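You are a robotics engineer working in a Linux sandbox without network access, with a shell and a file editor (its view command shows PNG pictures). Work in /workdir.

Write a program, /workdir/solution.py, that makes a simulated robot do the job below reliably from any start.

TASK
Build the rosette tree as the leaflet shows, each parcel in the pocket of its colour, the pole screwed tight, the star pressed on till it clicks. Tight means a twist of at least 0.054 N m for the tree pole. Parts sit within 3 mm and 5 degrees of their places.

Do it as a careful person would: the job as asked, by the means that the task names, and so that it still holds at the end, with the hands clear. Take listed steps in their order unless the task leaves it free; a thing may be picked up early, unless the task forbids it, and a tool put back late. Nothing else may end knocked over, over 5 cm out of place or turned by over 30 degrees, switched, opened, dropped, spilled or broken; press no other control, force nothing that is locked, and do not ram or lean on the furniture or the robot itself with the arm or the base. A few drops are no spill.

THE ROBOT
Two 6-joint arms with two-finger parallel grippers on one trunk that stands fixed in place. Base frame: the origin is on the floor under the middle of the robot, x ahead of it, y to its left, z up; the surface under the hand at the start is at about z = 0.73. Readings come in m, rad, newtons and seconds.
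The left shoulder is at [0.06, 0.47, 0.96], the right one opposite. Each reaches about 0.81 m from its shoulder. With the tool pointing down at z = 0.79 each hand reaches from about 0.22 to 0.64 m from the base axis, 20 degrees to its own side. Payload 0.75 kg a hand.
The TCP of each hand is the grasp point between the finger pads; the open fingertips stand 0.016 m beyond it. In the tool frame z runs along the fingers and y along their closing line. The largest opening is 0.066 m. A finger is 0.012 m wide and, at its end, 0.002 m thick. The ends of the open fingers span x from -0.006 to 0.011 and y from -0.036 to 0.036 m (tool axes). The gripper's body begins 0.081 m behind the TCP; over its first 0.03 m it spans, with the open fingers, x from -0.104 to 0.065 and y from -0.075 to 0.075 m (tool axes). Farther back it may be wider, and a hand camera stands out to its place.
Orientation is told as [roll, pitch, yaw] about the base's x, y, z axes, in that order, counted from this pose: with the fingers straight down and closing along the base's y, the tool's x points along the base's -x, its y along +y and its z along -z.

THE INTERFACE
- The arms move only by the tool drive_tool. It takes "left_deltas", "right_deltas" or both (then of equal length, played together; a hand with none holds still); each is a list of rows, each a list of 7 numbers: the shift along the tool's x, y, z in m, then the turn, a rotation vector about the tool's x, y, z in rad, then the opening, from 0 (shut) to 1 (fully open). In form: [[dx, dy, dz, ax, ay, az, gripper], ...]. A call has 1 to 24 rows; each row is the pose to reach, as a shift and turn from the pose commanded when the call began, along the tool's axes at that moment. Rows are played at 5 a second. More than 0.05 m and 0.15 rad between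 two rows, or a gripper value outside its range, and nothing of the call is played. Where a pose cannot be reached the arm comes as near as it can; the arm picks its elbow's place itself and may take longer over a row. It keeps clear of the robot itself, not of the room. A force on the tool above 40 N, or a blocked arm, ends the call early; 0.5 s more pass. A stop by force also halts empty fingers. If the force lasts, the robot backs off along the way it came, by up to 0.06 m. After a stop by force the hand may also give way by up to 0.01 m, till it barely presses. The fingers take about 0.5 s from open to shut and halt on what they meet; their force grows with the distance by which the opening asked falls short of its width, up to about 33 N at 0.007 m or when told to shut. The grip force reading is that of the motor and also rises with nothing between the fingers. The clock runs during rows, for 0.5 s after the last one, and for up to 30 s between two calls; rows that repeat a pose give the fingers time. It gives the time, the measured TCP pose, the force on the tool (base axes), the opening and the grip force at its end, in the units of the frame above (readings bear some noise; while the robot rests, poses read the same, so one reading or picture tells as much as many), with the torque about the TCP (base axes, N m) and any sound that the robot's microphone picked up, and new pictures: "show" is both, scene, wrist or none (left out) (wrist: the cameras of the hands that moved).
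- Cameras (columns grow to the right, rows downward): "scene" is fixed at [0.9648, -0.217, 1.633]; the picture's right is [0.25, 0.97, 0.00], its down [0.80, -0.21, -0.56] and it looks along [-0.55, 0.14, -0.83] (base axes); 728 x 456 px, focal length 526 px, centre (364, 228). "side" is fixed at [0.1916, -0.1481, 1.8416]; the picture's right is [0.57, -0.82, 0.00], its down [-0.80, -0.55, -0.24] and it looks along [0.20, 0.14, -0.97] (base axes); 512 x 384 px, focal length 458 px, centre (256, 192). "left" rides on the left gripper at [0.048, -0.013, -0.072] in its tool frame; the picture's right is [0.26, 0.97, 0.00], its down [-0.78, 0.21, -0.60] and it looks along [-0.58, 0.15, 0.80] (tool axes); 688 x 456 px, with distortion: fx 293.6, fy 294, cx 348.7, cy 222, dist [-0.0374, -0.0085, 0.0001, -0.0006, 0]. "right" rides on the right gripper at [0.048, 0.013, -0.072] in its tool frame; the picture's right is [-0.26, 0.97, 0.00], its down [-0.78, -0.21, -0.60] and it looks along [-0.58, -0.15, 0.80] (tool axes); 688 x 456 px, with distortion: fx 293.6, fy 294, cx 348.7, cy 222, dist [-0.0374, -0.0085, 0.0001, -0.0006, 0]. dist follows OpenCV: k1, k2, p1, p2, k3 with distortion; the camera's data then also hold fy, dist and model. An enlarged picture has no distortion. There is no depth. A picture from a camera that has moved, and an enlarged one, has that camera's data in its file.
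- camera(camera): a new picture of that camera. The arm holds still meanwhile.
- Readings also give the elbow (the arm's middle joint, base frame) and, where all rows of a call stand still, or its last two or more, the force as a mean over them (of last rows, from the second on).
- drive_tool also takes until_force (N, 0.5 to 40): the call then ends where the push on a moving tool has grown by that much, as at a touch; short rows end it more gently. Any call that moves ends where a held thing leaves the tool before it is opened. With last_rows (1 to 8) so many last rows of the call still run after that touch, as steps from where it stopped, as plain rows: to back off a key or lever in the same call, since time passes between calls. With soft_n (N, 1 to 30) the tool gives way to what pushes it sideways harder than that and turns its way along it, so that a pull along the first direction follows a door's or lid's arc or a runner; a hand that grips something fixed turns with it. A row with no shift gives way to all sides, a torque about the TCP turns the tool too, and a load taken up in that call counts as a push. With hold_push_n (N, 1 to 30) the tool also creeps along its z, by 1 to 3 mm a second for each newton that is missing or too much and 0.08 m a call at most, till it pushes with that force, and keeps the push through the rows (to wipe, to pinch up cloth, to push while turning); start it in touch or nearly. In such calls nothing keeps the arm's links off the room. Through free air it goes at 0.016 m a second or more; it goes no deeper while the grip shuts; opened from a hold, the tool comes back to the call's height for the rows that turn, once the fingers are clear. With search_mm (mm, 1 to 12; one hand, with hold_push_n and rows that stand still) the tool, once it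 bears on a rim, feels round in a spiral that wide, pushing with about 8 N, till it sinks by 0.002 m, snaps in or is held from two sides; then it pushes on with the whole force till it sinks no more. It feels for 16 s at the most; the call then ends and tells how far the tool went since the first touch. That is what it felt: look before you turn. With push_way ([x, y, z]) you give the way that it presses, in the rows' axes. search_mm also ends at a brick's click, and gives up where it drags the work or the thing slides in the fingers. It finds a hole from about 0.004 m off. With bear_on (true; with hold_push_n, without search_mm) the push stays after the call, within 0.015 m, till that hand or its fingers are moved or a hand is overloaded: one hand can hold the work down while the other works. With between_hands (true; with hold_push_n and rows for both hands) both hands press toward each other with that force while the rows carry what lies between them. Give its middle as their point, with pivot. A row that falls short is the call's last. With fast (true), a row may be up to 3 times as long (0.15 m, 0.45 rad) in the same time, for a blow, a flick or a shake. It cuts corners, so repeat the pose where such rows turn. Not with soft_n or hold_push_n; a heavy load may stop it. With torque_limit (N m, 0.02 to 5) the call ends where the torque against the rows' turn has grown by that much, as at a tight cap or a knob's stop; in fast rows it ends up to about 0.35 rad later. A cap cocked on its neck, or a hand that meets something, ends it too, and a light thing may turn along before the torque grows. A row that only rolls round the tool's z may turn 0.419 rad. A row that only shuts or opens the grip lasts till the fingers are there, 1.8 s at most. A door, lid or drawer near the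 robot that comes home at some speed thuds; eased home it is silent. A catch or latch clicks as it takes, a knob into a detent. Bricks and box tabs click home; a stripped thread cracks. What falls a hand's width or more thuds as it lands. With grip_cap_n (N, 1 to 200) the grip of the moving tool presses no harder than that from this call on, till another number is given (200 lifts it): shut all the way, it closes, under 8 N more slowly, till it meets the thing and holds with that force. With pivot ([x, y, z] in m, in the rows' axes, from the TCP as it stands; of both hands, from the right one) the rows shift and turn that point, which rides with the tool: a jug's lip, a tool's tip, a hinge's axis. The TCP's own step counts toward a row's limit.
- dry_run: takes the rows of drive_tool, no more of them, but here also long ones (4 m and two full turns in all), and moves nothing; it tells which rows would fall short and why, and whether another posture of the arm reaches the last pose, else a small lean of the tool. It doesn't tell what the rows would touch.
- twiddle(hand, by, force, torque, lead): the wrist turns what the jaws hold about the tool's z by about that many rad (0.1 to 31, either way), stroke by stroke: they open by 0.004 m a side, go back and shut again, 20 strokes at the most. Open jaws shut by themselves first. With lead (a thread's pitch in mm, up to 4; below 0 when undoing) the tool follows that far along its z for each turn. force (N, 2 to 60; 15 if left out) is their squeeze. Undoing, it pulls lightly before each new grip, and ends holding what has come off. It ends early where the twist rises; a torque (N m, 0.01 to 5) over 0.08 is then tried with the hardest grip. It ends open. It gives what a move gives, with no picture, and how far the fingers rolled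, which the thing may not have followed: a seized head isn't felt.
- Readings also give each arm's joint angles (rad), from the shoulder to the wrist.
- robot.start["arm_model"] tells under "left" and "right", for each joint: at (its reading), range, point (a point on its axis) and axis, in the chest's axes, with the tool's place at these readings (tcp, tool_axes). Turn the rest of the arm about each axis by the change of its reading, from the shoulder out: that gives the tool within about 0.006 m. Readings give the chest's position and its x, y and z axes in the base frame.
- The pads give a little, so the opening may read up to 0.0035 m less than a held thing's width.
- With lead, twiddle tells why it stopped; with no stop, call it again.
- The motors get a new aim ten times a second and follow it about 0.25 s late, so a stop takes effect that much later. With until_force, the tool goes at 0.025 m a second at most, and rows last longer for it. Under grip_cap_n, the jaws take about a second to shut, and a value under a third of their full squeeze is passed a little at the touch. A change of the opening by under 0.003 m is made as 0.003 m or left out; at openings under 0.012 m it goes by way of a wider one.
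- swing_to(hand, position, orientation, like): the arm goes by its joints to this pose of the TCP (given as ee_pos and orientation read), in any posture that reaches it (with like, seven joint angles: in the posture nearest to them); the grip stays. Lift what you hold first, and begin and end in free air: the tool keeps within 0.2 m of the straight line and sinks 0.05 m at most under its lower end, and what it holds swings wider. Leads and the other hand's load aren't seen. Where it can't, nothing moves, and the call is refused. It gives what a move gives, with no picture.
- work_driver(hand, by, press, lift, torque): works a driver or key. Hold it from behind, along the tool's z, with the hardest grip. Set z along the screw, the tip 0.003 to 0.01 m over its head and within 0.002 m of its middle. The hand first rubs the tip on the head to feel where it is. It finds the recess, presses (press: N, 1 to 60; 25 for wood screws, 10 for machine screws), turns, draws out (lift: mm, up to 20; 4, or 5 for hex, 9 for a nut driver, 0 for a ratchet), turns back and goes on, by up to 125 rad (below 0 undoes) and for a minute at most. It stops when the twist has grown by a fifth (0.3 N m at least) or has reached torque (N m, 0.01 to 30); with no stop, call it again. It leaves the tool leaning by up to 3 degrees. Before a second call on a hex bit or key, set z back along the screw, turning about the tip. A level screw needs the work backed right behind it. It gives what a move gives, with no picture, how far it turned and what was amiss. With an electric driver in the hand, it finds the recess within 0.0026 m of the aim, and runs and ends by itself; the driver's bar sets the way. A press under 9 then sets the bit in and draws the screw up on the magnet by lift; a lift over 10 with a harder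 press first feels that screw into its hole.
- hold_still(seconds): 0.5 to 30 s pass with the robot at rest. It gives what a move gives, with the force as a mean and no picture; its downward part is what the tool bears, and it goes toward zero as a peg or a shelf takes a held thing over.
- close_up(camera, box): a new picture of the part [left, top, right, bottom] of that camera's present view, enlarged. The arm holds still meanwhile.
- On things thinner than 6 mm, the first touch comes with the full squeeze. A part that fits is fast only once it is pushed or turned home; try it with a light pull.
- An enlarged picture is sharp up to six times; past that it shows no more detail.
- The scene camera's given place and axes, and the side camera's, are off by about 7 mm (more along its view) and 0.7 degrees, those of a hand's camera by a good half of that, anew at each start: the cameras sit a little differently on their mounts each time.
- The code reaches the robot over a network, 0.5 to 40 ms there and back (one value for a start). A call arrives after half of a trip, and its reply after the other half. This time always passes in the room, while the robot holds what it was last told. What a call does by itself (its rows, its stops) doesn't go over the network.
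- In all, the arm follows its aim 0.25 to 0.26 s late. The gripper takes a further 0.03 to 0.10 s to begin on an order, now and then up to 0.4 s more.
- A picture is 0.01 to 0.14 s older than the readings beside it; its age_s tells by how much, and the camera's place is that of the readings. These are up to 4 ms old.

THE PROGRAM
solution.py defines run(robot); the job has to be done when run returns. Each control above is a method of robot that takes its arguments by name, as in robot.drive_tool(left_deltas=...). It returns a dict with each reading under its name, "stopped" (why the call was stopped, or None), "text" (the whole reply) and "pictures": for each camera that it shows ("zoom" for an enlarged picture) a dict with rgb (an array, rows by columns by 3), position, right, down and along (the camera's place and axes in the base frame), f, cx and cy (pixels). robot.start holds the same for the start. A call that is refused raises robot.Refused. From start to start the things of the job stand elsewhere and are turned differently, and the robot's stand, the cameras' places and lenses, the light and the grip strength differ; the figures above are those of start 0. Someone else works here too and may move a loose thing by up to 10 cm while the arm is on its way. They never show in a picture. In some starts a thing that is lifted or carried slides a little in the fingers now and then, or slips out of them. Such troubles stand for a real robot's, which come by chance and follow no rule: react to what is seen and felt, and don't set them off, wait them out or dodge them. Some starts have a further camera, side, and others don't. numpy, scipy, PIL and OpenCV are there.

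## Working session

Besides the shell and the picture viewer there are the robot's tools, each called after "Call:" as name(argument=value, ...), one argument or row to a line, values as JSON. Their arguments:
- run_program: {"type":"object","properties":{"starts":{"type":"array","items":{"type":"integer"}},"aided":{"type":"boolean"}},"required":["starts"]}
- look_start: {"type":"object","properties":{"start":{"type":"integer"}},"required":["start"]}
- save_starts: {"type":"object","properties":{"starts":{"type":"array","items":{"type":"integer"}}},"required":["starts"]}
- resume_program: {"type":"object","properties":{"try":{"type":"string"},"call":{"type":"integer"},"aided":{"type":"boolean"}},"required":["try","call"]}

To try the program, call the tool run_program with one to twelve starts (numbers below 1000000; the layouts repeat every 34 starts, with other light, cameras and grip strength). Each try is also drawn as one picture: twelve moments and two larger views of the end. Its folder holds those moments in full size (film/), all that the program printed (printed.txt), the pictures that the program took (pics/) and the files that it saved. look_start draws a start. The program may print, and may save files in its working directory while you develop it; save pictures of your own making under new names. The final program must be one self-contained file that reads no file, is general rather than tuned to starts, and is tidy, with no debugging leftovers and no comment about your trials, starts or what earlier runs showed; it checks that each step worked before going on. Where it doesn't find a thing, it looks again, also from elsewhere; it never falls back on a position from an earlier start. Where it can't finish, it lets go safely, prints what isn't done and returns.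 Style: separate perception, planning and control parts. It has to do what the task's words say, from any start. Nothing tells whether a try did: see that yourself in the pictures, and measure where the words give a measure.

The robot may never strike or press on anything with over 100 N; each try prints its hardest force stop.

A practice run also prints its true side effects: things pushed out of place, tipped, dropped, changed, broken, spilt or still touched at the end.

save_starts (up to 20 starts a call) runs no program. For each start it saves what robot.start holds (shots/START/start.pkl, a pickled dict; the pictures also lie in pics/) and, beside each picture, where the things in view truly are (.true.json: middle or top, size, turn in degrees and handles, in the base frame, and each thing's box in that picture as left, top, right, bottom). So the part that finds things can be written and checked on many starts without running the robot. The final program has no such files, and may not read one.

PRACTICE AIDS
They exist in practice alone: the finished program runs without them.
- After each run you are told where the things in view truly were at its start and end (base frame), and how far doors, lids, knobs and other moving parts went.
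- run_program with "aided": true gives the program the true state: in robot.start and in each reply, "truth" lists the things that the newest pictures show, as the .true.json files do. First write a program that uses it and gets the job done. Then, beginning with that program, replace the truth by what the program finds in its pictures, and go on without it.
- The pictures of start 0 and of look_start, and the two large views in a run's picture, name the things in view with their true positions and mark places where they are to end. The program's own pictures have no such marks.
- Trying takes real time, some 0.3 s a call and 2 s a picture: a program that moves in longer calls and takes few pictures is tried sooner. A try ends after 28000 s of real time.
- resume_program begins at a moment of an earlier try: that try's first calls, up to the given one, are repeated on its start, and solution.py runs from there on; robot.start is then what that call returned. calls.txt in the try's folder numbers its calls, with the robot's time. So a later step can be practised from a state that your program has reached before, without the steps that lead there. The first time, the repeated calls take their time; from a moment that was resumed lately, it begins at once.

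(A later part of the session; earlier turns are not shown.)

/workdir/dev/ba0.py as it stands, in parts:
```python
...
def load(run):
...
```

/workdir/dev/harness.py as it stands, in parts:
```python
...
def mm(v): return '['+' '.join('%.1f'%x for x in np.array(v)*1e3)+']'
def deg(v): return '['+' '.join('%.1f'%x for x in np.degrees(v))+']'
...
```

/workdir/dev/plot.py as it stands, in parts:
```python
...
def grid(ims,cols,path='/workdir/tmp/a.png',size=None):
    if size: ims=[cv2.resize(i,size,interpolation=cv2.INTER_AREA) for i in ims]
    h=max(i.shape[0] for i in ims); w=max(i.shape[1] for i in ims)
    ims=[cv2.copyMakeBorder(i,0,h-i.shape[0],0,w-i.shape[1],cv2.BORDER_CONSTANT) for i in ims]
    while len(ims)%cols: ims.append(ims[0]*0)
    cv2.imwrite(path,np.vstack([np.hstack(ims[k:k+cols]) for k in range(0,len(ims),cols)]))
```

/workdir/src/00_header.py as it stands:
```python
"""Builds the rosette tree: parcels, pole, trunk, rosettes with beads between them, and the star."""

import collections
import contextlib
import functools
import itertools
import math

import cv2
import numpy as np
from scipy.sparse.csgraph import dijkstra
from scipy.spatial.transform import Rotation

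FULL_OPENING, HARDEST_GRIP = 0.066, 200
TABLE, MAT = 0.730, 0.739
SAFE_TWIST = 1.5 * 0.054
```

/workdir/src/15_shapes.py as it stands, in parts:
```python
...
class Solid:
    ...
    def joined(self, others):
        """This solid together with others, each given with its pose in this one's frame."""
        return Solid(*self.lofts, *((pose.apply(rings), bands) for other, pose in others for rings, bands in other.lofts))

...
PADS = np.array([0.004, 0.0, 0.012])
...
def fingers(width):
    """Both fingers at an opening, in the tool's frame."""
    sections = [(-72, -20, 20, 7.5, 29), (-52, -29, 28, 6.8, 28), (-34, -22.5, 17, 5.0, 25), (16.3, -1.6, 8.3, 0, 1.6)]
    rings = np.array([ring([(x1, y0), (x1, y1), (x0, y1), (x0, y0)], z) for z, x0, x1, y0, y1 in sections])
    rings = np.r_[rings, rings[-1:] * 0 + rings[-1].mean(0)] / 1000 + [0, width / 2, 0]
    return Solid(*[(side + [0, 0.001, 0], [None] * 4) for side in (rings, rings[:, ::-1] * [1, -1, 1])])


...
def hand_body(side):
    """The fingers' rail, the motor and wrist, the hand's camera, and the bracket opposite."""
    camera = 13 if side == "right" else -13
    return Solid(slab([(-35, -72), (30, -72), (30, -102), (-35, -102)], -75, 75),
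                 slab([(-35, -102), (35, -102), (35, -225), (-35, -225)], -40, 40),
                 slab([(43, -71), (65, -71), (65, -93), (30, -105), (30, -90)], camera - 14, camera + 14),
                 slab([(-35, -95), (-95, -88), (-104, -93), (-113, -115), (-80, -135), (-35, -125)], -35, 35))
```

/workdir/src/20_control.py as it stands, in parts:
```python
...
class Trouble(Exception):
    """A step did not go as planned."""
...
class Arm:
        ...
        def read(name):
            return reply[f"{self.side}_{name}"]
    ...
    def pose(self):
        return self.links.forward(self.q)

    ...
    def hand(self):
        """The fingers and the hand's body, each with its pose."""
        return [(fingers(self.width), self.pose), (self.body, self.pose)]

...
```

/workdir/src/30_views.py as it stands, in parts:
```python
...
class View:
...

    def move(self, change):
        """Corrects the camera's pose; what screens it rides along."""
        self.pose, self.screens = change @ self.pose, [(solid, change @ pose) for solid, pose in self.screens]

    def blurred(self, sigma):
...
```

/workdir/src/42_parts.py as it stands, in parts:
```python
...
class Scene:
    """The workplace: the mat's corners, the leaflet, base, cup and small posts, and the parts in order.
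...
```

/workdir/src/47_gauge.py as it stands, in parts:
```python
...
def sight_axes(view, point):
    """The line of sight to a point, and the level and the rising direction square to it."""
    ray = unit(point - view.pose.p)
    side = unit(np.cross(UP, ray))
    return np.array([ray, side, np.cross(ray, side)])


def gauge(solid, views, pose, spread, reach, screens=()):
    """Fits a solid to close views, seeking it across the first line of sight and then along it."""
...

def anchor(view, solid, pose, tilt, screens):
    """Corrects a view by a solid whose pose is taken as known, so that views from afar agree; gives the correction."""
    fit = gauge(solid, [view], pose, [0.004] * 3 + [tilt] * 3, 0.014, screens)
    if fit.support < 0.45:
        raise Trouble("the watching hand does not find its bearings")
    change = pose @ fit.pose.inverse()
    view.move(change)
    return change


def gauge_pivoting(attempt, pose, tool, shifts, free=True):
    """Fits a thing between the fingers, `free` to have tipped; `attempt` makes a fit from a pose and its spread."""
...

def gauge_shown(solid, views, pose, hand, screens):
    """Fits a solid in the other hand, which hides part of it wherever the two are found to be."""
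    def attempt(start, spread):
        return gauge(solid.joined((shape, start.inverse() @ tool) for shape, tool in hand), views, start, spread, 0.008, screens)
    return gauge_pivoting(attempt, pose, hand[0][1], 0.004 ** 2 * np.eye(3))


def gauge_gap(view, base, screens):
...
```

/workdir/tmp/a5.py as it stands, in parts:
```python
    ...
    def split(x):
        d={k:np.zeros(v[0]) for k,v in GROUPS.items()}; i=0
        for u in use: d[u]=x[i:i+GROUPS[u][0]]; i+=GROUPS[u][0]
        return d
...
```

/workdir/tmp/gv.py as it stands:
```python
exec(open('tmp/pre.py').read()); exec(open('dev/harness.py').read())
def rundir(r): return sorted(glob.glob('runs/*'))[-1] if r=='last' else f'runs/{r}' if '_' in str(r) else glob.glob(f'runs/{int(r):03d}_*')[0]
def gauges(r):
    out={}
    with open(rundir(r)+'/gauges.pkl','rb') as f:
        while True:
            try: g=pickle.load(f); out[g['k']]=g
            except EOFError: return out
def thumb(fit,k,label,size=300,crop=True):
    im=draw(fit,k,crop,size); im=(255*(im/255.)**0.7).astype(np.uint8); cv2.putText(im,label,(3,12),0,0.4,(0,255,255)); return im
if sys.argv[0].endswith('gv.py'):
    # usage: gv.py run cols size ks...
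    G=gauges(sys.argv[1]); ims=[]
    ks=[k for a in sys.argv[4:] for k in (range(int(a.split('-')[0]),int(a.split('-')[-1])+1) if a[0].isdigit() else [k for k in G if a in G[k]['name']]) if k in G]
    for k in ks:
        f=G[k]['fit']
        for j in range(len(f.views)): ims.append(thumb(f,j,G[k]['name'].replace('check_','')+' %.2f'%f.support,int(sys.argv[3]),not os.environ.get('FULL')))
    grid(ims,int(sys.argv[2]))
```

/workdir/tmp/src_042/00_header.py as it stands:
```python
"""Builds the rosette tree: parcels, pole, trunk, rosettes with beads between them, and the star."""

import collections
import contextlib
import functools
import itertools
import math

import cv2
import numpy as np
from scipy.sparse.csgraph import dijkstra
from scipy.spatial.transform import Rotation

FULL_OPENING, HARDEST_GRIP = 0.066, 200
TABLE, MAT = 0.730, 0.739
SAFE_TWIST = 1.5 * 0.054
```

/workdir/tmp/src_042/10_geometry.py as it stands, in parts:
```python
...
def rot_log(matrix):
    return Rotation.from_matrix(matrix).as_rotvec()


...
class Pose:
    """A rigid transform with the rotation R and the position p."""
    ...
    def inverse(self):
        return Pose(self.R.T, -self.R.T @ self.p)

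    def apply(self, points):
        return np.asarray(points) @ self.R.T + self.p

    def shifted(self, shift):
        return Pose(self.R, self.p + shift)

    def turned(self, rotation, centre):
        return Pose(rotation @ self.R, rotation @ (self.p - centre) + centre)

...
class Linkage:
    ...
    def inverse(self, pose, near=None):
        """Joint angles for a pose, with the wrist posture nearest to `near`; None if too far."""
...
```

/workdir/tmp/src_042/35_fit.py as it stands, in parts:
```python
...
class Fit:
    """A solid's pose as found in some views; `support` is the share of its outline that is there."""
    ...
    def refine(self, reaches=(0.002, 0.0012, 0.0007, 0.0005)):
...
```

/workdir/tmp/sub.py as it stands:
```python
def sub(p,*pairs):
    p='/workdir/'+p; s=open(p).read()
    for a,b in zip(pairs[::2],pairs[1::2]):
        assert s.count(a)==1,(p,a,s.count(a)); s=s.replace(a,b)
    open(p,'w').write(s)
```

```bash
cd /workdir && cat > tmp/h3.py <<'EOF'
exec(open('tmp/gv.py').read()); cv2.setNumThreads(1)
parts={p.name:p for p in Scene().parts}; ims=[]
C=pickle.load(open('tmp/hov.pkl','rb'))
def per_view(f): return [round(float(Fit(f.solid,[v],f.pose,[1e-6]*6,screens=s).refine((0.0005,)).support),2) for v,s in zip(f.views,f.screens)]
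for c in C:
    if not any(a==str(c['k']) or a in c['name'] for a in sys.argv[1].split(',')): continue
    part=parts[c['name']]; hand=[(fingers(c['w']),c['tool']),(hand_body(c['side']),c['tool'])]; t=time.process_time()
    f=gauge_shown(part.shown,c['V'],c['held'],hand,c['screens'])
    print(c['r'][-1],c['k'],c['name'][:9],'sup %.2f'%f.support,per_view(f),mm(f.pose.p-c['held'].p),deg(rot_log(f.pose.R@c['held'].R.T)),'%.0fs'%(time.process_time()-t),flush=True)
    for j in range(2): ims.append(thumb(f,j,'%d %.2f'%(c['k'],f.support),int(sys.argv[3])))
grid(ims,int(sys.argv[2]))
EOF
OMP_NUM_THREADS=1 python3 tmp/h3.py bead 8 240
```

```text
7 82 red bead sup 0.95 [0.0, 0.93] [-1.0 -0.1 0.6] [-2.4 -0.9 -0.0] 0s
7 86 red bead sup 0.74 [0.52, 0.94] [1.0 -3.5 1.0] [-2.9 -1.8 0.0] 0s
7 103 red bead sup 0.64 [0.79, 0.43] [-2.8 0.7 1.7] [-1.6 0.4 0.1] 3s
7 107 red bead sup 0.77 [0.6, 0.91] [4.5 -1.9 -1.4] [-2.7 -0.8 0.0] 0s
7 141 red bead sup 0.62 [0.9, 0.34] [-0.1 -1.3 -0.2] [0.2 -0.5 -0.0] 3s
7 160 red bead sup 0.72 [0.56, 0.76] [0.8 0.3 0.8] [-2.7 -0.1 0.0] 0s
7 179 red bead sup 0.72 [0.46, 0.88] [3.2 0.2 0.1] [-2.3 -1.4 0.1] 0s
9 83 red bead sup 0.67 [0.57, 0.71] [-1.9 -1.8 -0.1] [4.7 0.6 -0.0] 3s
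9 92 red bead sup 0.73 [0.14, 0.91] [0.5 0.7 0.2] [-0.4 0.1 -0.1] 0s
9 101 red bead sup 0.60 [0.72, 0.53] [2.6 0.1 -0.2] [4.1 -0.1 0.1] 4s
```

View /workdir/tmp/a.png

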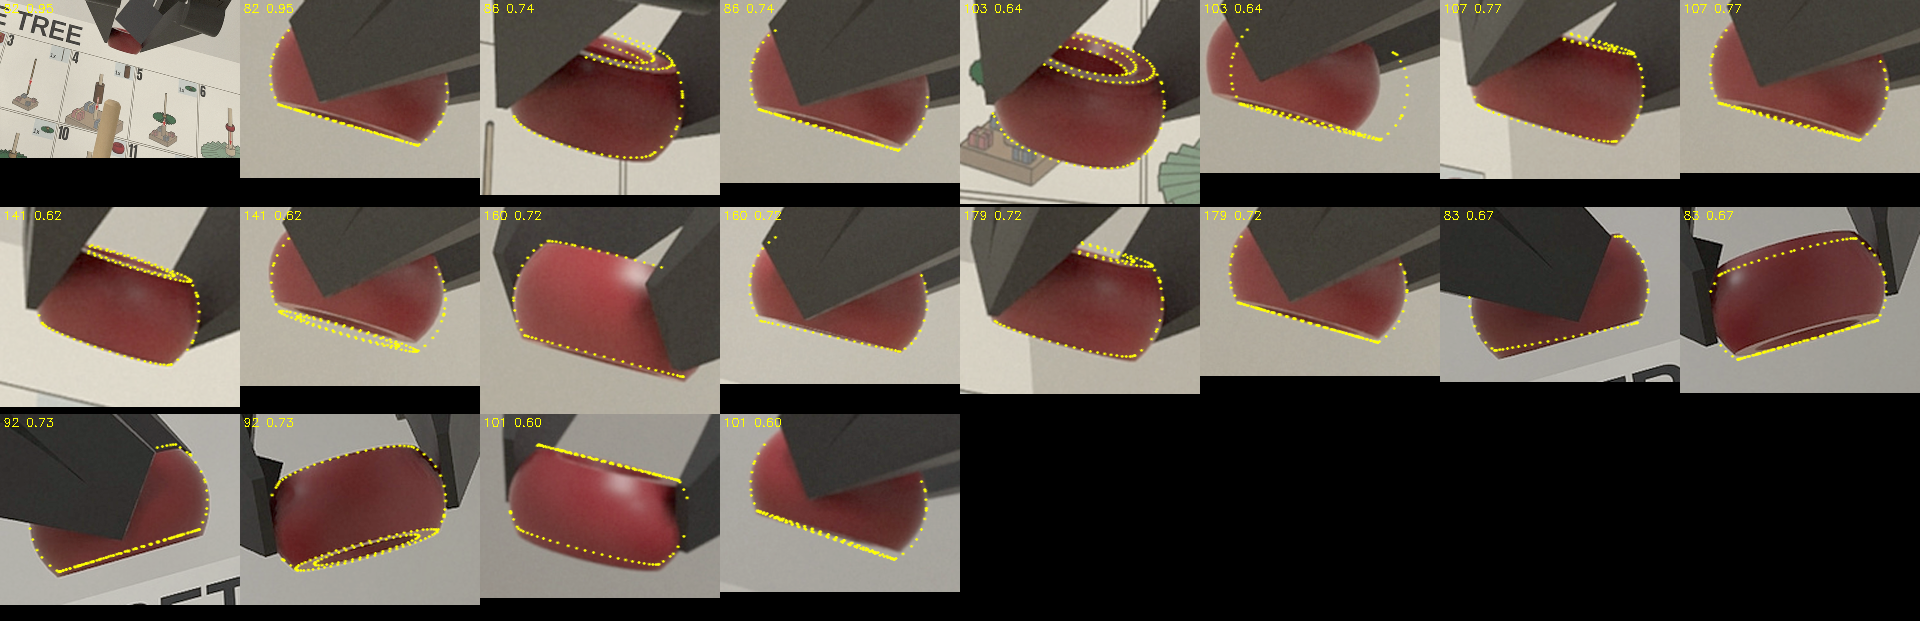

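```bash
cd /workdir && cat tmp/sub.py; cat > tmp/e.py <<'EOF'
exec(open('tmp/sub.py').read())
sub('src/00_header.py','import contextlib\n','import contextlib\nimport copy\n')
sub('src/30_views.py','''    def move(self, change):
        """Corrects the camera's pose; what screens it rides along."""
        self.pose, self.screens = change @ self.pose, [(solid, change @ pose) for solid, pose in self.screens]
''','''    def moved(self, change):
        """The same picture with a corrected camera pose; what screens the camera rides along."""
        view = copy.copy(self)
        view.pose, view.screens = change @ self.pose, [(solid, change @ pose) for solid, pose in self.screens]
        return view
''')
sub('src/47_gauge.py','''def anchor(view, solid, pose, tilt, screens):
    """Corrects a view by a solid whose pose is taken as known, so that views from afar agree; gives the correction."""
    fit = gauge(solid, [view], pose, [0.004] * 3 + [tilt] * 3, 0.014, screens)
    if fit.support < 0.45:
        raise Trouble("the watching hand does not find its bearings")
    change = pose @ fit.pose.inverse()
    view.move(change)
    return change
''','''def anchored(view, solid, pose, tilt, screens):
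    """A view corrected by a solid whose pose is taken as known, so that views from far apart agree."""
    fit = gauge(solid, [view], pose, [0.004] * 3 + [tilt] * 3, 0.014, screens)
    if fit.support < 0.45:
        raise Trouble("the watching hand does not find its bearings")
    return view.moved(pose @ fit.pose.inverse())


def gauge_crosswise(solid, views, pose, spread, reach, screens):
    """Fits a solid to each view alone, lets the lines of sight to it meet, and then fits it to all."""
    guess = pose.apply(solid.middle)
    fits = [gauge(solid, [view], pose, spread, reach, screens) for view in views]
    shifts = [fit.pose.apply(solid.middle) - guess for fit in fits]
    across = [axes[1:].T @ axes[1:] for axes in (sight_axes(view, guess + shift) for view, shift in zip(views, shifts))]
    weights = [fit.support ** 2 * plane for fit, plane in zip(fits, across)]
    meeting = np.linalg.solve(sum(weights) + 0.005 * np.eye(3), sum(weight @ shift for weight, shift in zip(weights, shifts)))
    views = [view.moved(Pose(None, np.clip(plane @ (meeting - shift), -0.0015, 0.0015)))
             for view, plane, shift in zip(views, across, shifts)]
    return Fit(solid, views, pose.shifted(meeting), spread, screens=screens).refine()
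''')
sub('src/47_gauge.py','''        return gauge(solid.joined((shape, start.inverse() @ tool) for shape, tool in hand), views, start, spread, 0.008, screens)
''','''        whole = solid.joined((shape, start.inverse() @ tool) for shape, tool in hand)
        return gauge_crosswise(whole, views, start, spread, 0.008, screens)
''')
EOF
python3 tmp/e.py; cat tmp/pre.py | head -12; OMP_NUM_THREADS=1 python3 tmp/h3.py bead 8 240
```

```text
def sub(p,*pairs):
    p='/workdir/'+p; s=open(p).read()
    for a,b in zip(pairs[::2],pairs[1::2]):
        assert s.count(a)==1,(p,a,s.count(a)); s=s.replace(a,b)
    open(p,'w').write(s)
import glob
for f in sorted(glob.glob('/workdir/src/*.py')): exec(open(f).read())
exec(open('/workdir/dev/devtools.py').read())
exec(open('/workdir/dev/plot.py').read())
import json
class FakeRobot:
    def __init__(s,i): s.start=pickle.load(open(f'/workdir/shots/{i}/start.pkl','rb'))
def ortho(v,origin,ex,ey,xr,yr,s=4000,step=0.01,gain=1.0,grid_on=True):
    xs=np.arange(xr[0],xr[1],1/s); ys=np.arange(yr[0],yr[1],1/s)
    P=np.array(origin)+xs[None,:,None]*np.array(ex)+ys[:,None,None]*np.array(ey)
    px=v.project(P).astype(np.float32)
    im=cv2.remap(v.rgb[...,::-1],px[...,0],px[...,1],cv2.INTER_CUBIC)
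7 82 red bead sup 0.95 [0.0, 0.94] [-1.0 -0.1 0.6] [-2.4 -0.9 -0.0] 0s
7 86 red bead sup 0.88 [0.86, 0.92] [1.0 -3.9 1.0] [-0.5 -0.4 0.0] 1s
7 103 red bead sup 0.83 [0.73, 0.93] [0.6 -0.8 1.2] [-2.4 -0.6 0.1] 1s
7 107 red bead sup 0.94 [0.95, 0.94] [4.4 -1.9 -1.3] [-0.3 -0.3 0.1] 0s
7 141 red bead sup 0.94 [0.93, 0.94] [0.4 -1.5 0.2] [-0.1 -0.1 0.1] 1s
7 160 red bead sup 0.82 [0.69, 0.95] [0.7 0.1 0.7] [-0.4 -0.8 -0.0] 1s
7 179 red bead sup 0.84 [0.73, 0.95] [3.5 -0.2 -0.1] [-2.1 -0.6 0.2] 0s
9 83 red bead sup 0.96 [1.0, 0.96] [-1.9 -1.5 -0.0] [0.0 0.1 0.1] 0s
9 92 red bead sup 0.91 [0.97, 0.89] [0.5 0.5 -0.2] [-0.3 -0.0 -0.0] 0s
9 101 red bead sup 0.88 [0.82, 0.95] [2.3 0.5 -0.3] [0.2 -0.8 0.2] 1s
```

View /workdir/tmp/a.png

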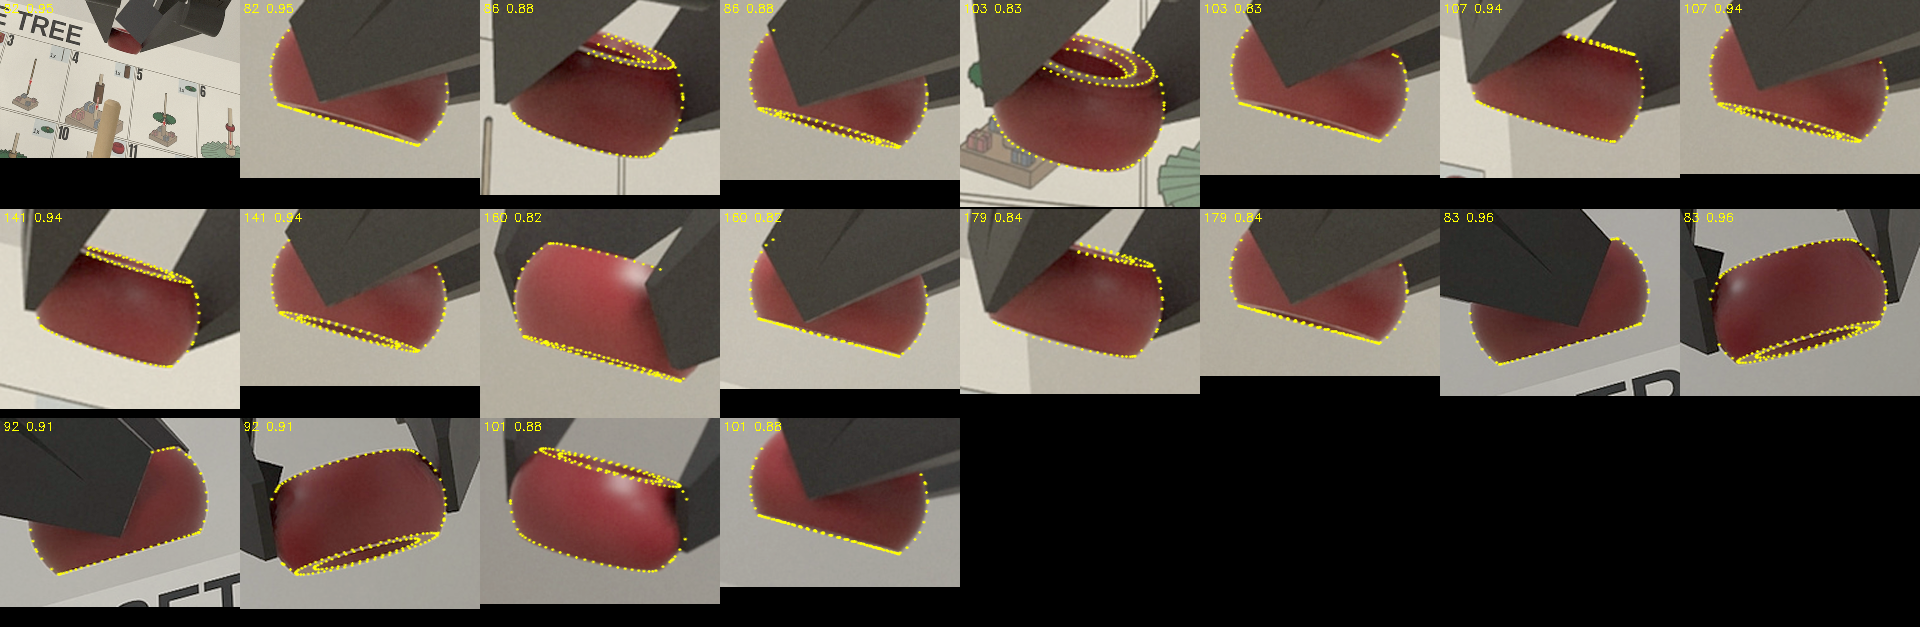

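```bash
cd /workdir && OMP_NUM_THREADS=1 python3 tmp/h3.py rosette,trunk 6 320
```

```text
7 61 brown tru sup 0.90 [0.9, 0.92] [0.5 0.1 1.4] [0.4 0.5 -0.1] 1s
7 74 giant gre sup 0.67 [0.61, 0.75] [0.7 2.4 -0.5] [12.2 -6.9 -0.1] 3s
7 95 huge crea sup 0.92 [0.07, 0.97] [-0.3 0.8 -0.1] [-0.7 -1.0 0.1] 0s
7 115 large gre sup 0.89 [0.8, 0.92] [-1.3 2.8 0.9] [-0.1 -0.8 -0.4] 0s
7 119 large gre sup 0.82 [0.1, 0.86] [-1.4 5.9 1.4] [-1.6 -1.4 -0.0] 0s
7 121 large gre sup 0.84 [0.91, 0.82] [-1.1 2.4 1.2] [-0.1 -0.6 -0.3] 0s
7 123 large gre sup 0.85 [0.35, 0.89] [-1.1 2.6 0.9] [-1.7 -1.0 -0.0] 0s
7 133 large gre sup 0.56 [0.45, 0.65] [1.5 -2.4 -1.4] [0.0 -1.6 0.1] 2s
7 149 medium cr sup 0.79 [0.71, 0.76] [-0.8 -1.5 -0.5] [20.0 -13.7 0.0] 3s
7 152 medium cr sup 0.67 [0.69, 0.64] [-0.4 0.8 1.7] [0.2 -0.3 0.0] 3s
7 168 small gre sup 0.54 [0.55, 0.51] [-1.2 -2.9 -1.4] [-0.6 -2.3 -0.5] 3s
7 171 small gre sup 0.59 [0.66, 0.58] [-0.4 0.6 2.3] [-0.2 -0.7 0.1] 2s
7 187 little cr sup 0.52 [0.17, 0.52] [-2.0 2.0 -0.1] [-0.4 -12.8 -0.0] 2s
1 63 brown tru sup 0.87 [0.86, 0.86] [1.0 0.9 5.4] [0.3 -0.8 0.5] 1s
6 69 brown tru sup 0.84 [0.87, 0.79] [2.1 -0.3 1.8] [-1.6 1.2 -0.1] 1s
6 82 giant gre sup 0.48 [0.28, 0.71] [4.1 -3.9 3.1] [12.1 -5.8 0.3] 4s
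9 67 brown tru sup 0.88 [0.83, 0.96] [-0.9 1.4 2.2] [-0.6 -0.6 -0.5] 1s
9 75 giant gre sup 0.85 [0.99, 0.74] [-0.1 -1.0 -0.2] [-0.1 0.2 -0.4] 1s
9 109 huge crea sup 0.62 [0.76, 0.42] [-0.3 -0.8 1.4] [2.1 -1.4 0.0] 3s
9 113 huge crea sup 0.94 [0.97, 0.92] [-0.5 -0.0 -1.1] [-4.2 -10.4 0.2] 3s
9 116 huge crea sup 0.77 [0.98, 0.55] [-1.4 -0.1 1.6] [0.6 0.3 0.3] 1s
```

View /workdir/tmp/a.png

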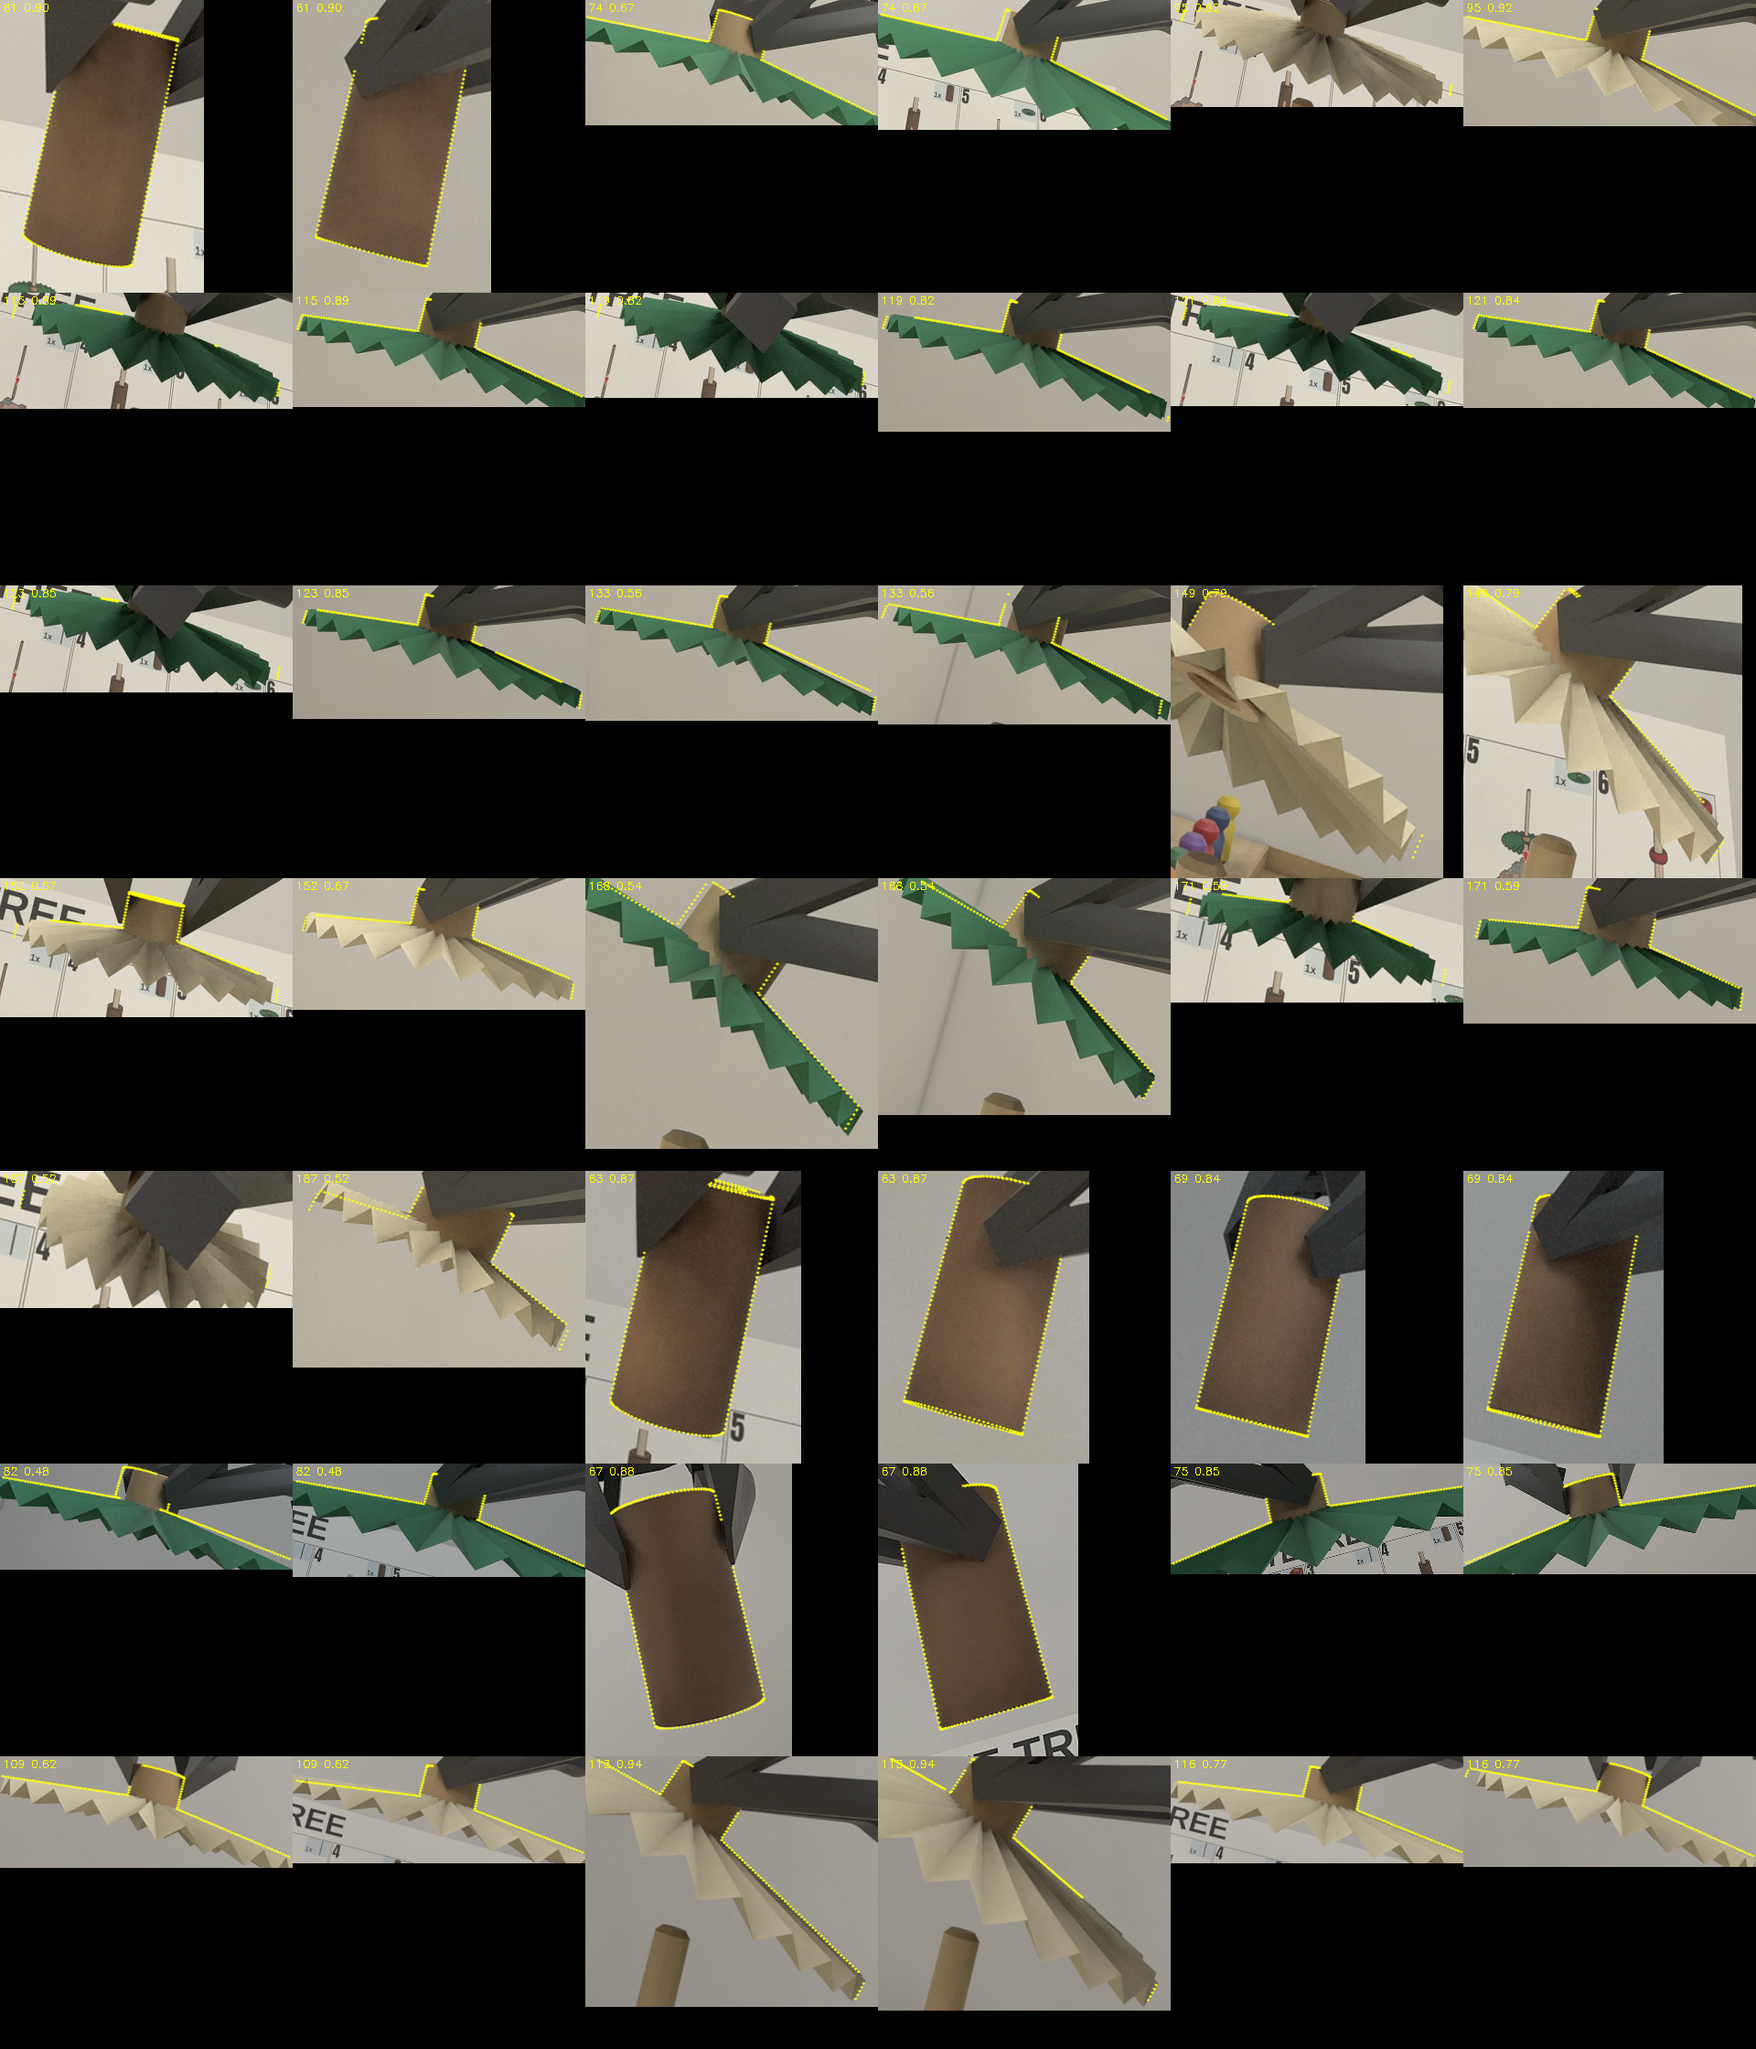

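```bash
cd /workdir && cat > tmp/e.py <<'EOF'
exec(open('tmp/sub.py').read())
sub('src/47_gauge.py','''def gauge_shown(solid, views, pose, hand, screens):
    """Fits a solid in the other hand, which hides part of it wherever the two are found to be."""
    def attempt(start, spread):
        whole = solid.joined((shape, start.inverse() @ tool) for shape, tool in hand)
        return gauge_crosswise(whole, views, start, spread, 0.008, screens)
    return gauge_pivoting(attempt, pose, hand[0][1], 0.004 ** 2 * np.eye(3))
''','''def gauge_shown(part, views, pose, hand, screens):
    """Fits the tilt and then the place of a part in the other hand, which hides some of it wherever the two are."""
    def attempt(start, spread, solid=part.shown):
        whole = solid.joined((shape, start.inverse() @ tool) for shape, tool in hand)
        return gauge_crosswise(whole, views, start, spread, 0.008, screens)
    tilted = gauge_pivoting(attempt, pose, hand[0][1], 0.004 ** 2 * np.eye(3)).pose
    pads = hand[0][1].apply(PADS)
    return attempt(pose.turned(tilted.R @ pose.R.T, pads), [0.004] * 3 + [0.003] * 3, part.gripped)
''')
sub('tmp/h3.py','gauge_shown(part.shown,','gauge_shown(part,')
EOF
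python3 tmp/e.py; OMP_NUM_THREADS=1 python3 tmp/h3.py rosette 12 160
```

```text
7 74 giant gre sup 0.88 [0.79, 0.73] [1.2 0.1 -0.3] [12.2 -6.8 -0.1] 4s
7 95 huge crea sup 0.64 [0.0, 0.64] [-0.4 1.1 0.5] [-0.7 -1.0 0.1] 1s
7 115 large gre sup 0.72 [0.03, 0.68] [-0.7 -0.2 1.3] [-0.1 -0.8 -0.4] 1s
7 119 large gre sup 0.73 [0.0, 0.73] [-0.4 1.1 1.7] [-1.6 -1.4 -0.0] 1s
7 121 large gre sup 0.69 [0.0, 0.69] [-0.9 1.3 1.5] [-0.1 -0.6 -0.3] 1s
7 123 large gre sup 0.66 [0.0, 0.66] [-0.8 1.3 1.2] [-1.7 -1.0 -0.0] 1s
7 133 large gre sup 0.56 [0.48, 0.31] [2.4 -9.9 -1.3] [0.0 -1.6 0.1] 3s
7 149 medium cr sup 0.80 [0.71, 0.67] [-0.9 -1.5 -0.6] [20.0 -13.7 0.0] 4s
7 152 medium cr sup 0.73 [0.7, 0.59] [-0.4 0.8 1.6] [0.2 -0.3 0.0] 4s
7 168 small gre sup 0.87 [0.8, 0.64] [-2.6 -0.1 -1.7] [-0.6 -2.3 -0.5] 4s
7 171 small gre sup 0.73 [0.07, 0.62] [-0.3 0.4 2.8] [-0.2 -0.7 0.1] 2s
7 187 little cr sup 0.58 [0.0, 0.55] [-2.0 1.0 -0.3] [-0.4 -12.8 -0.0] 2s
6 82 giant gre sup 0.85 [0.92, 0.56] [-0.5 -1.7 2.7] [12.1 -5.9 0.3] 3s
9 75 giant gre sup 0.85 [0.73, 0.78] [-0.1 -1.0 0.2] [-0.1 0.2 -0.4] 1s
9 109 huge crea sup 0.83 [0.76, 0.79] [-0.3 -0.8 2.1] [2.1 -1.4 0.0] 3s
9 113 huge crea sup 0.96 [0.8, 0.71] [-0.5 0.2 -1.2] [-4.2 -10.4 0.2] 3s
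9 116 huge crea sup 0.83 [0.81, 0.75] [-1.3 -0.1 1.6] [0.6 0.3 0.3] 1s
```

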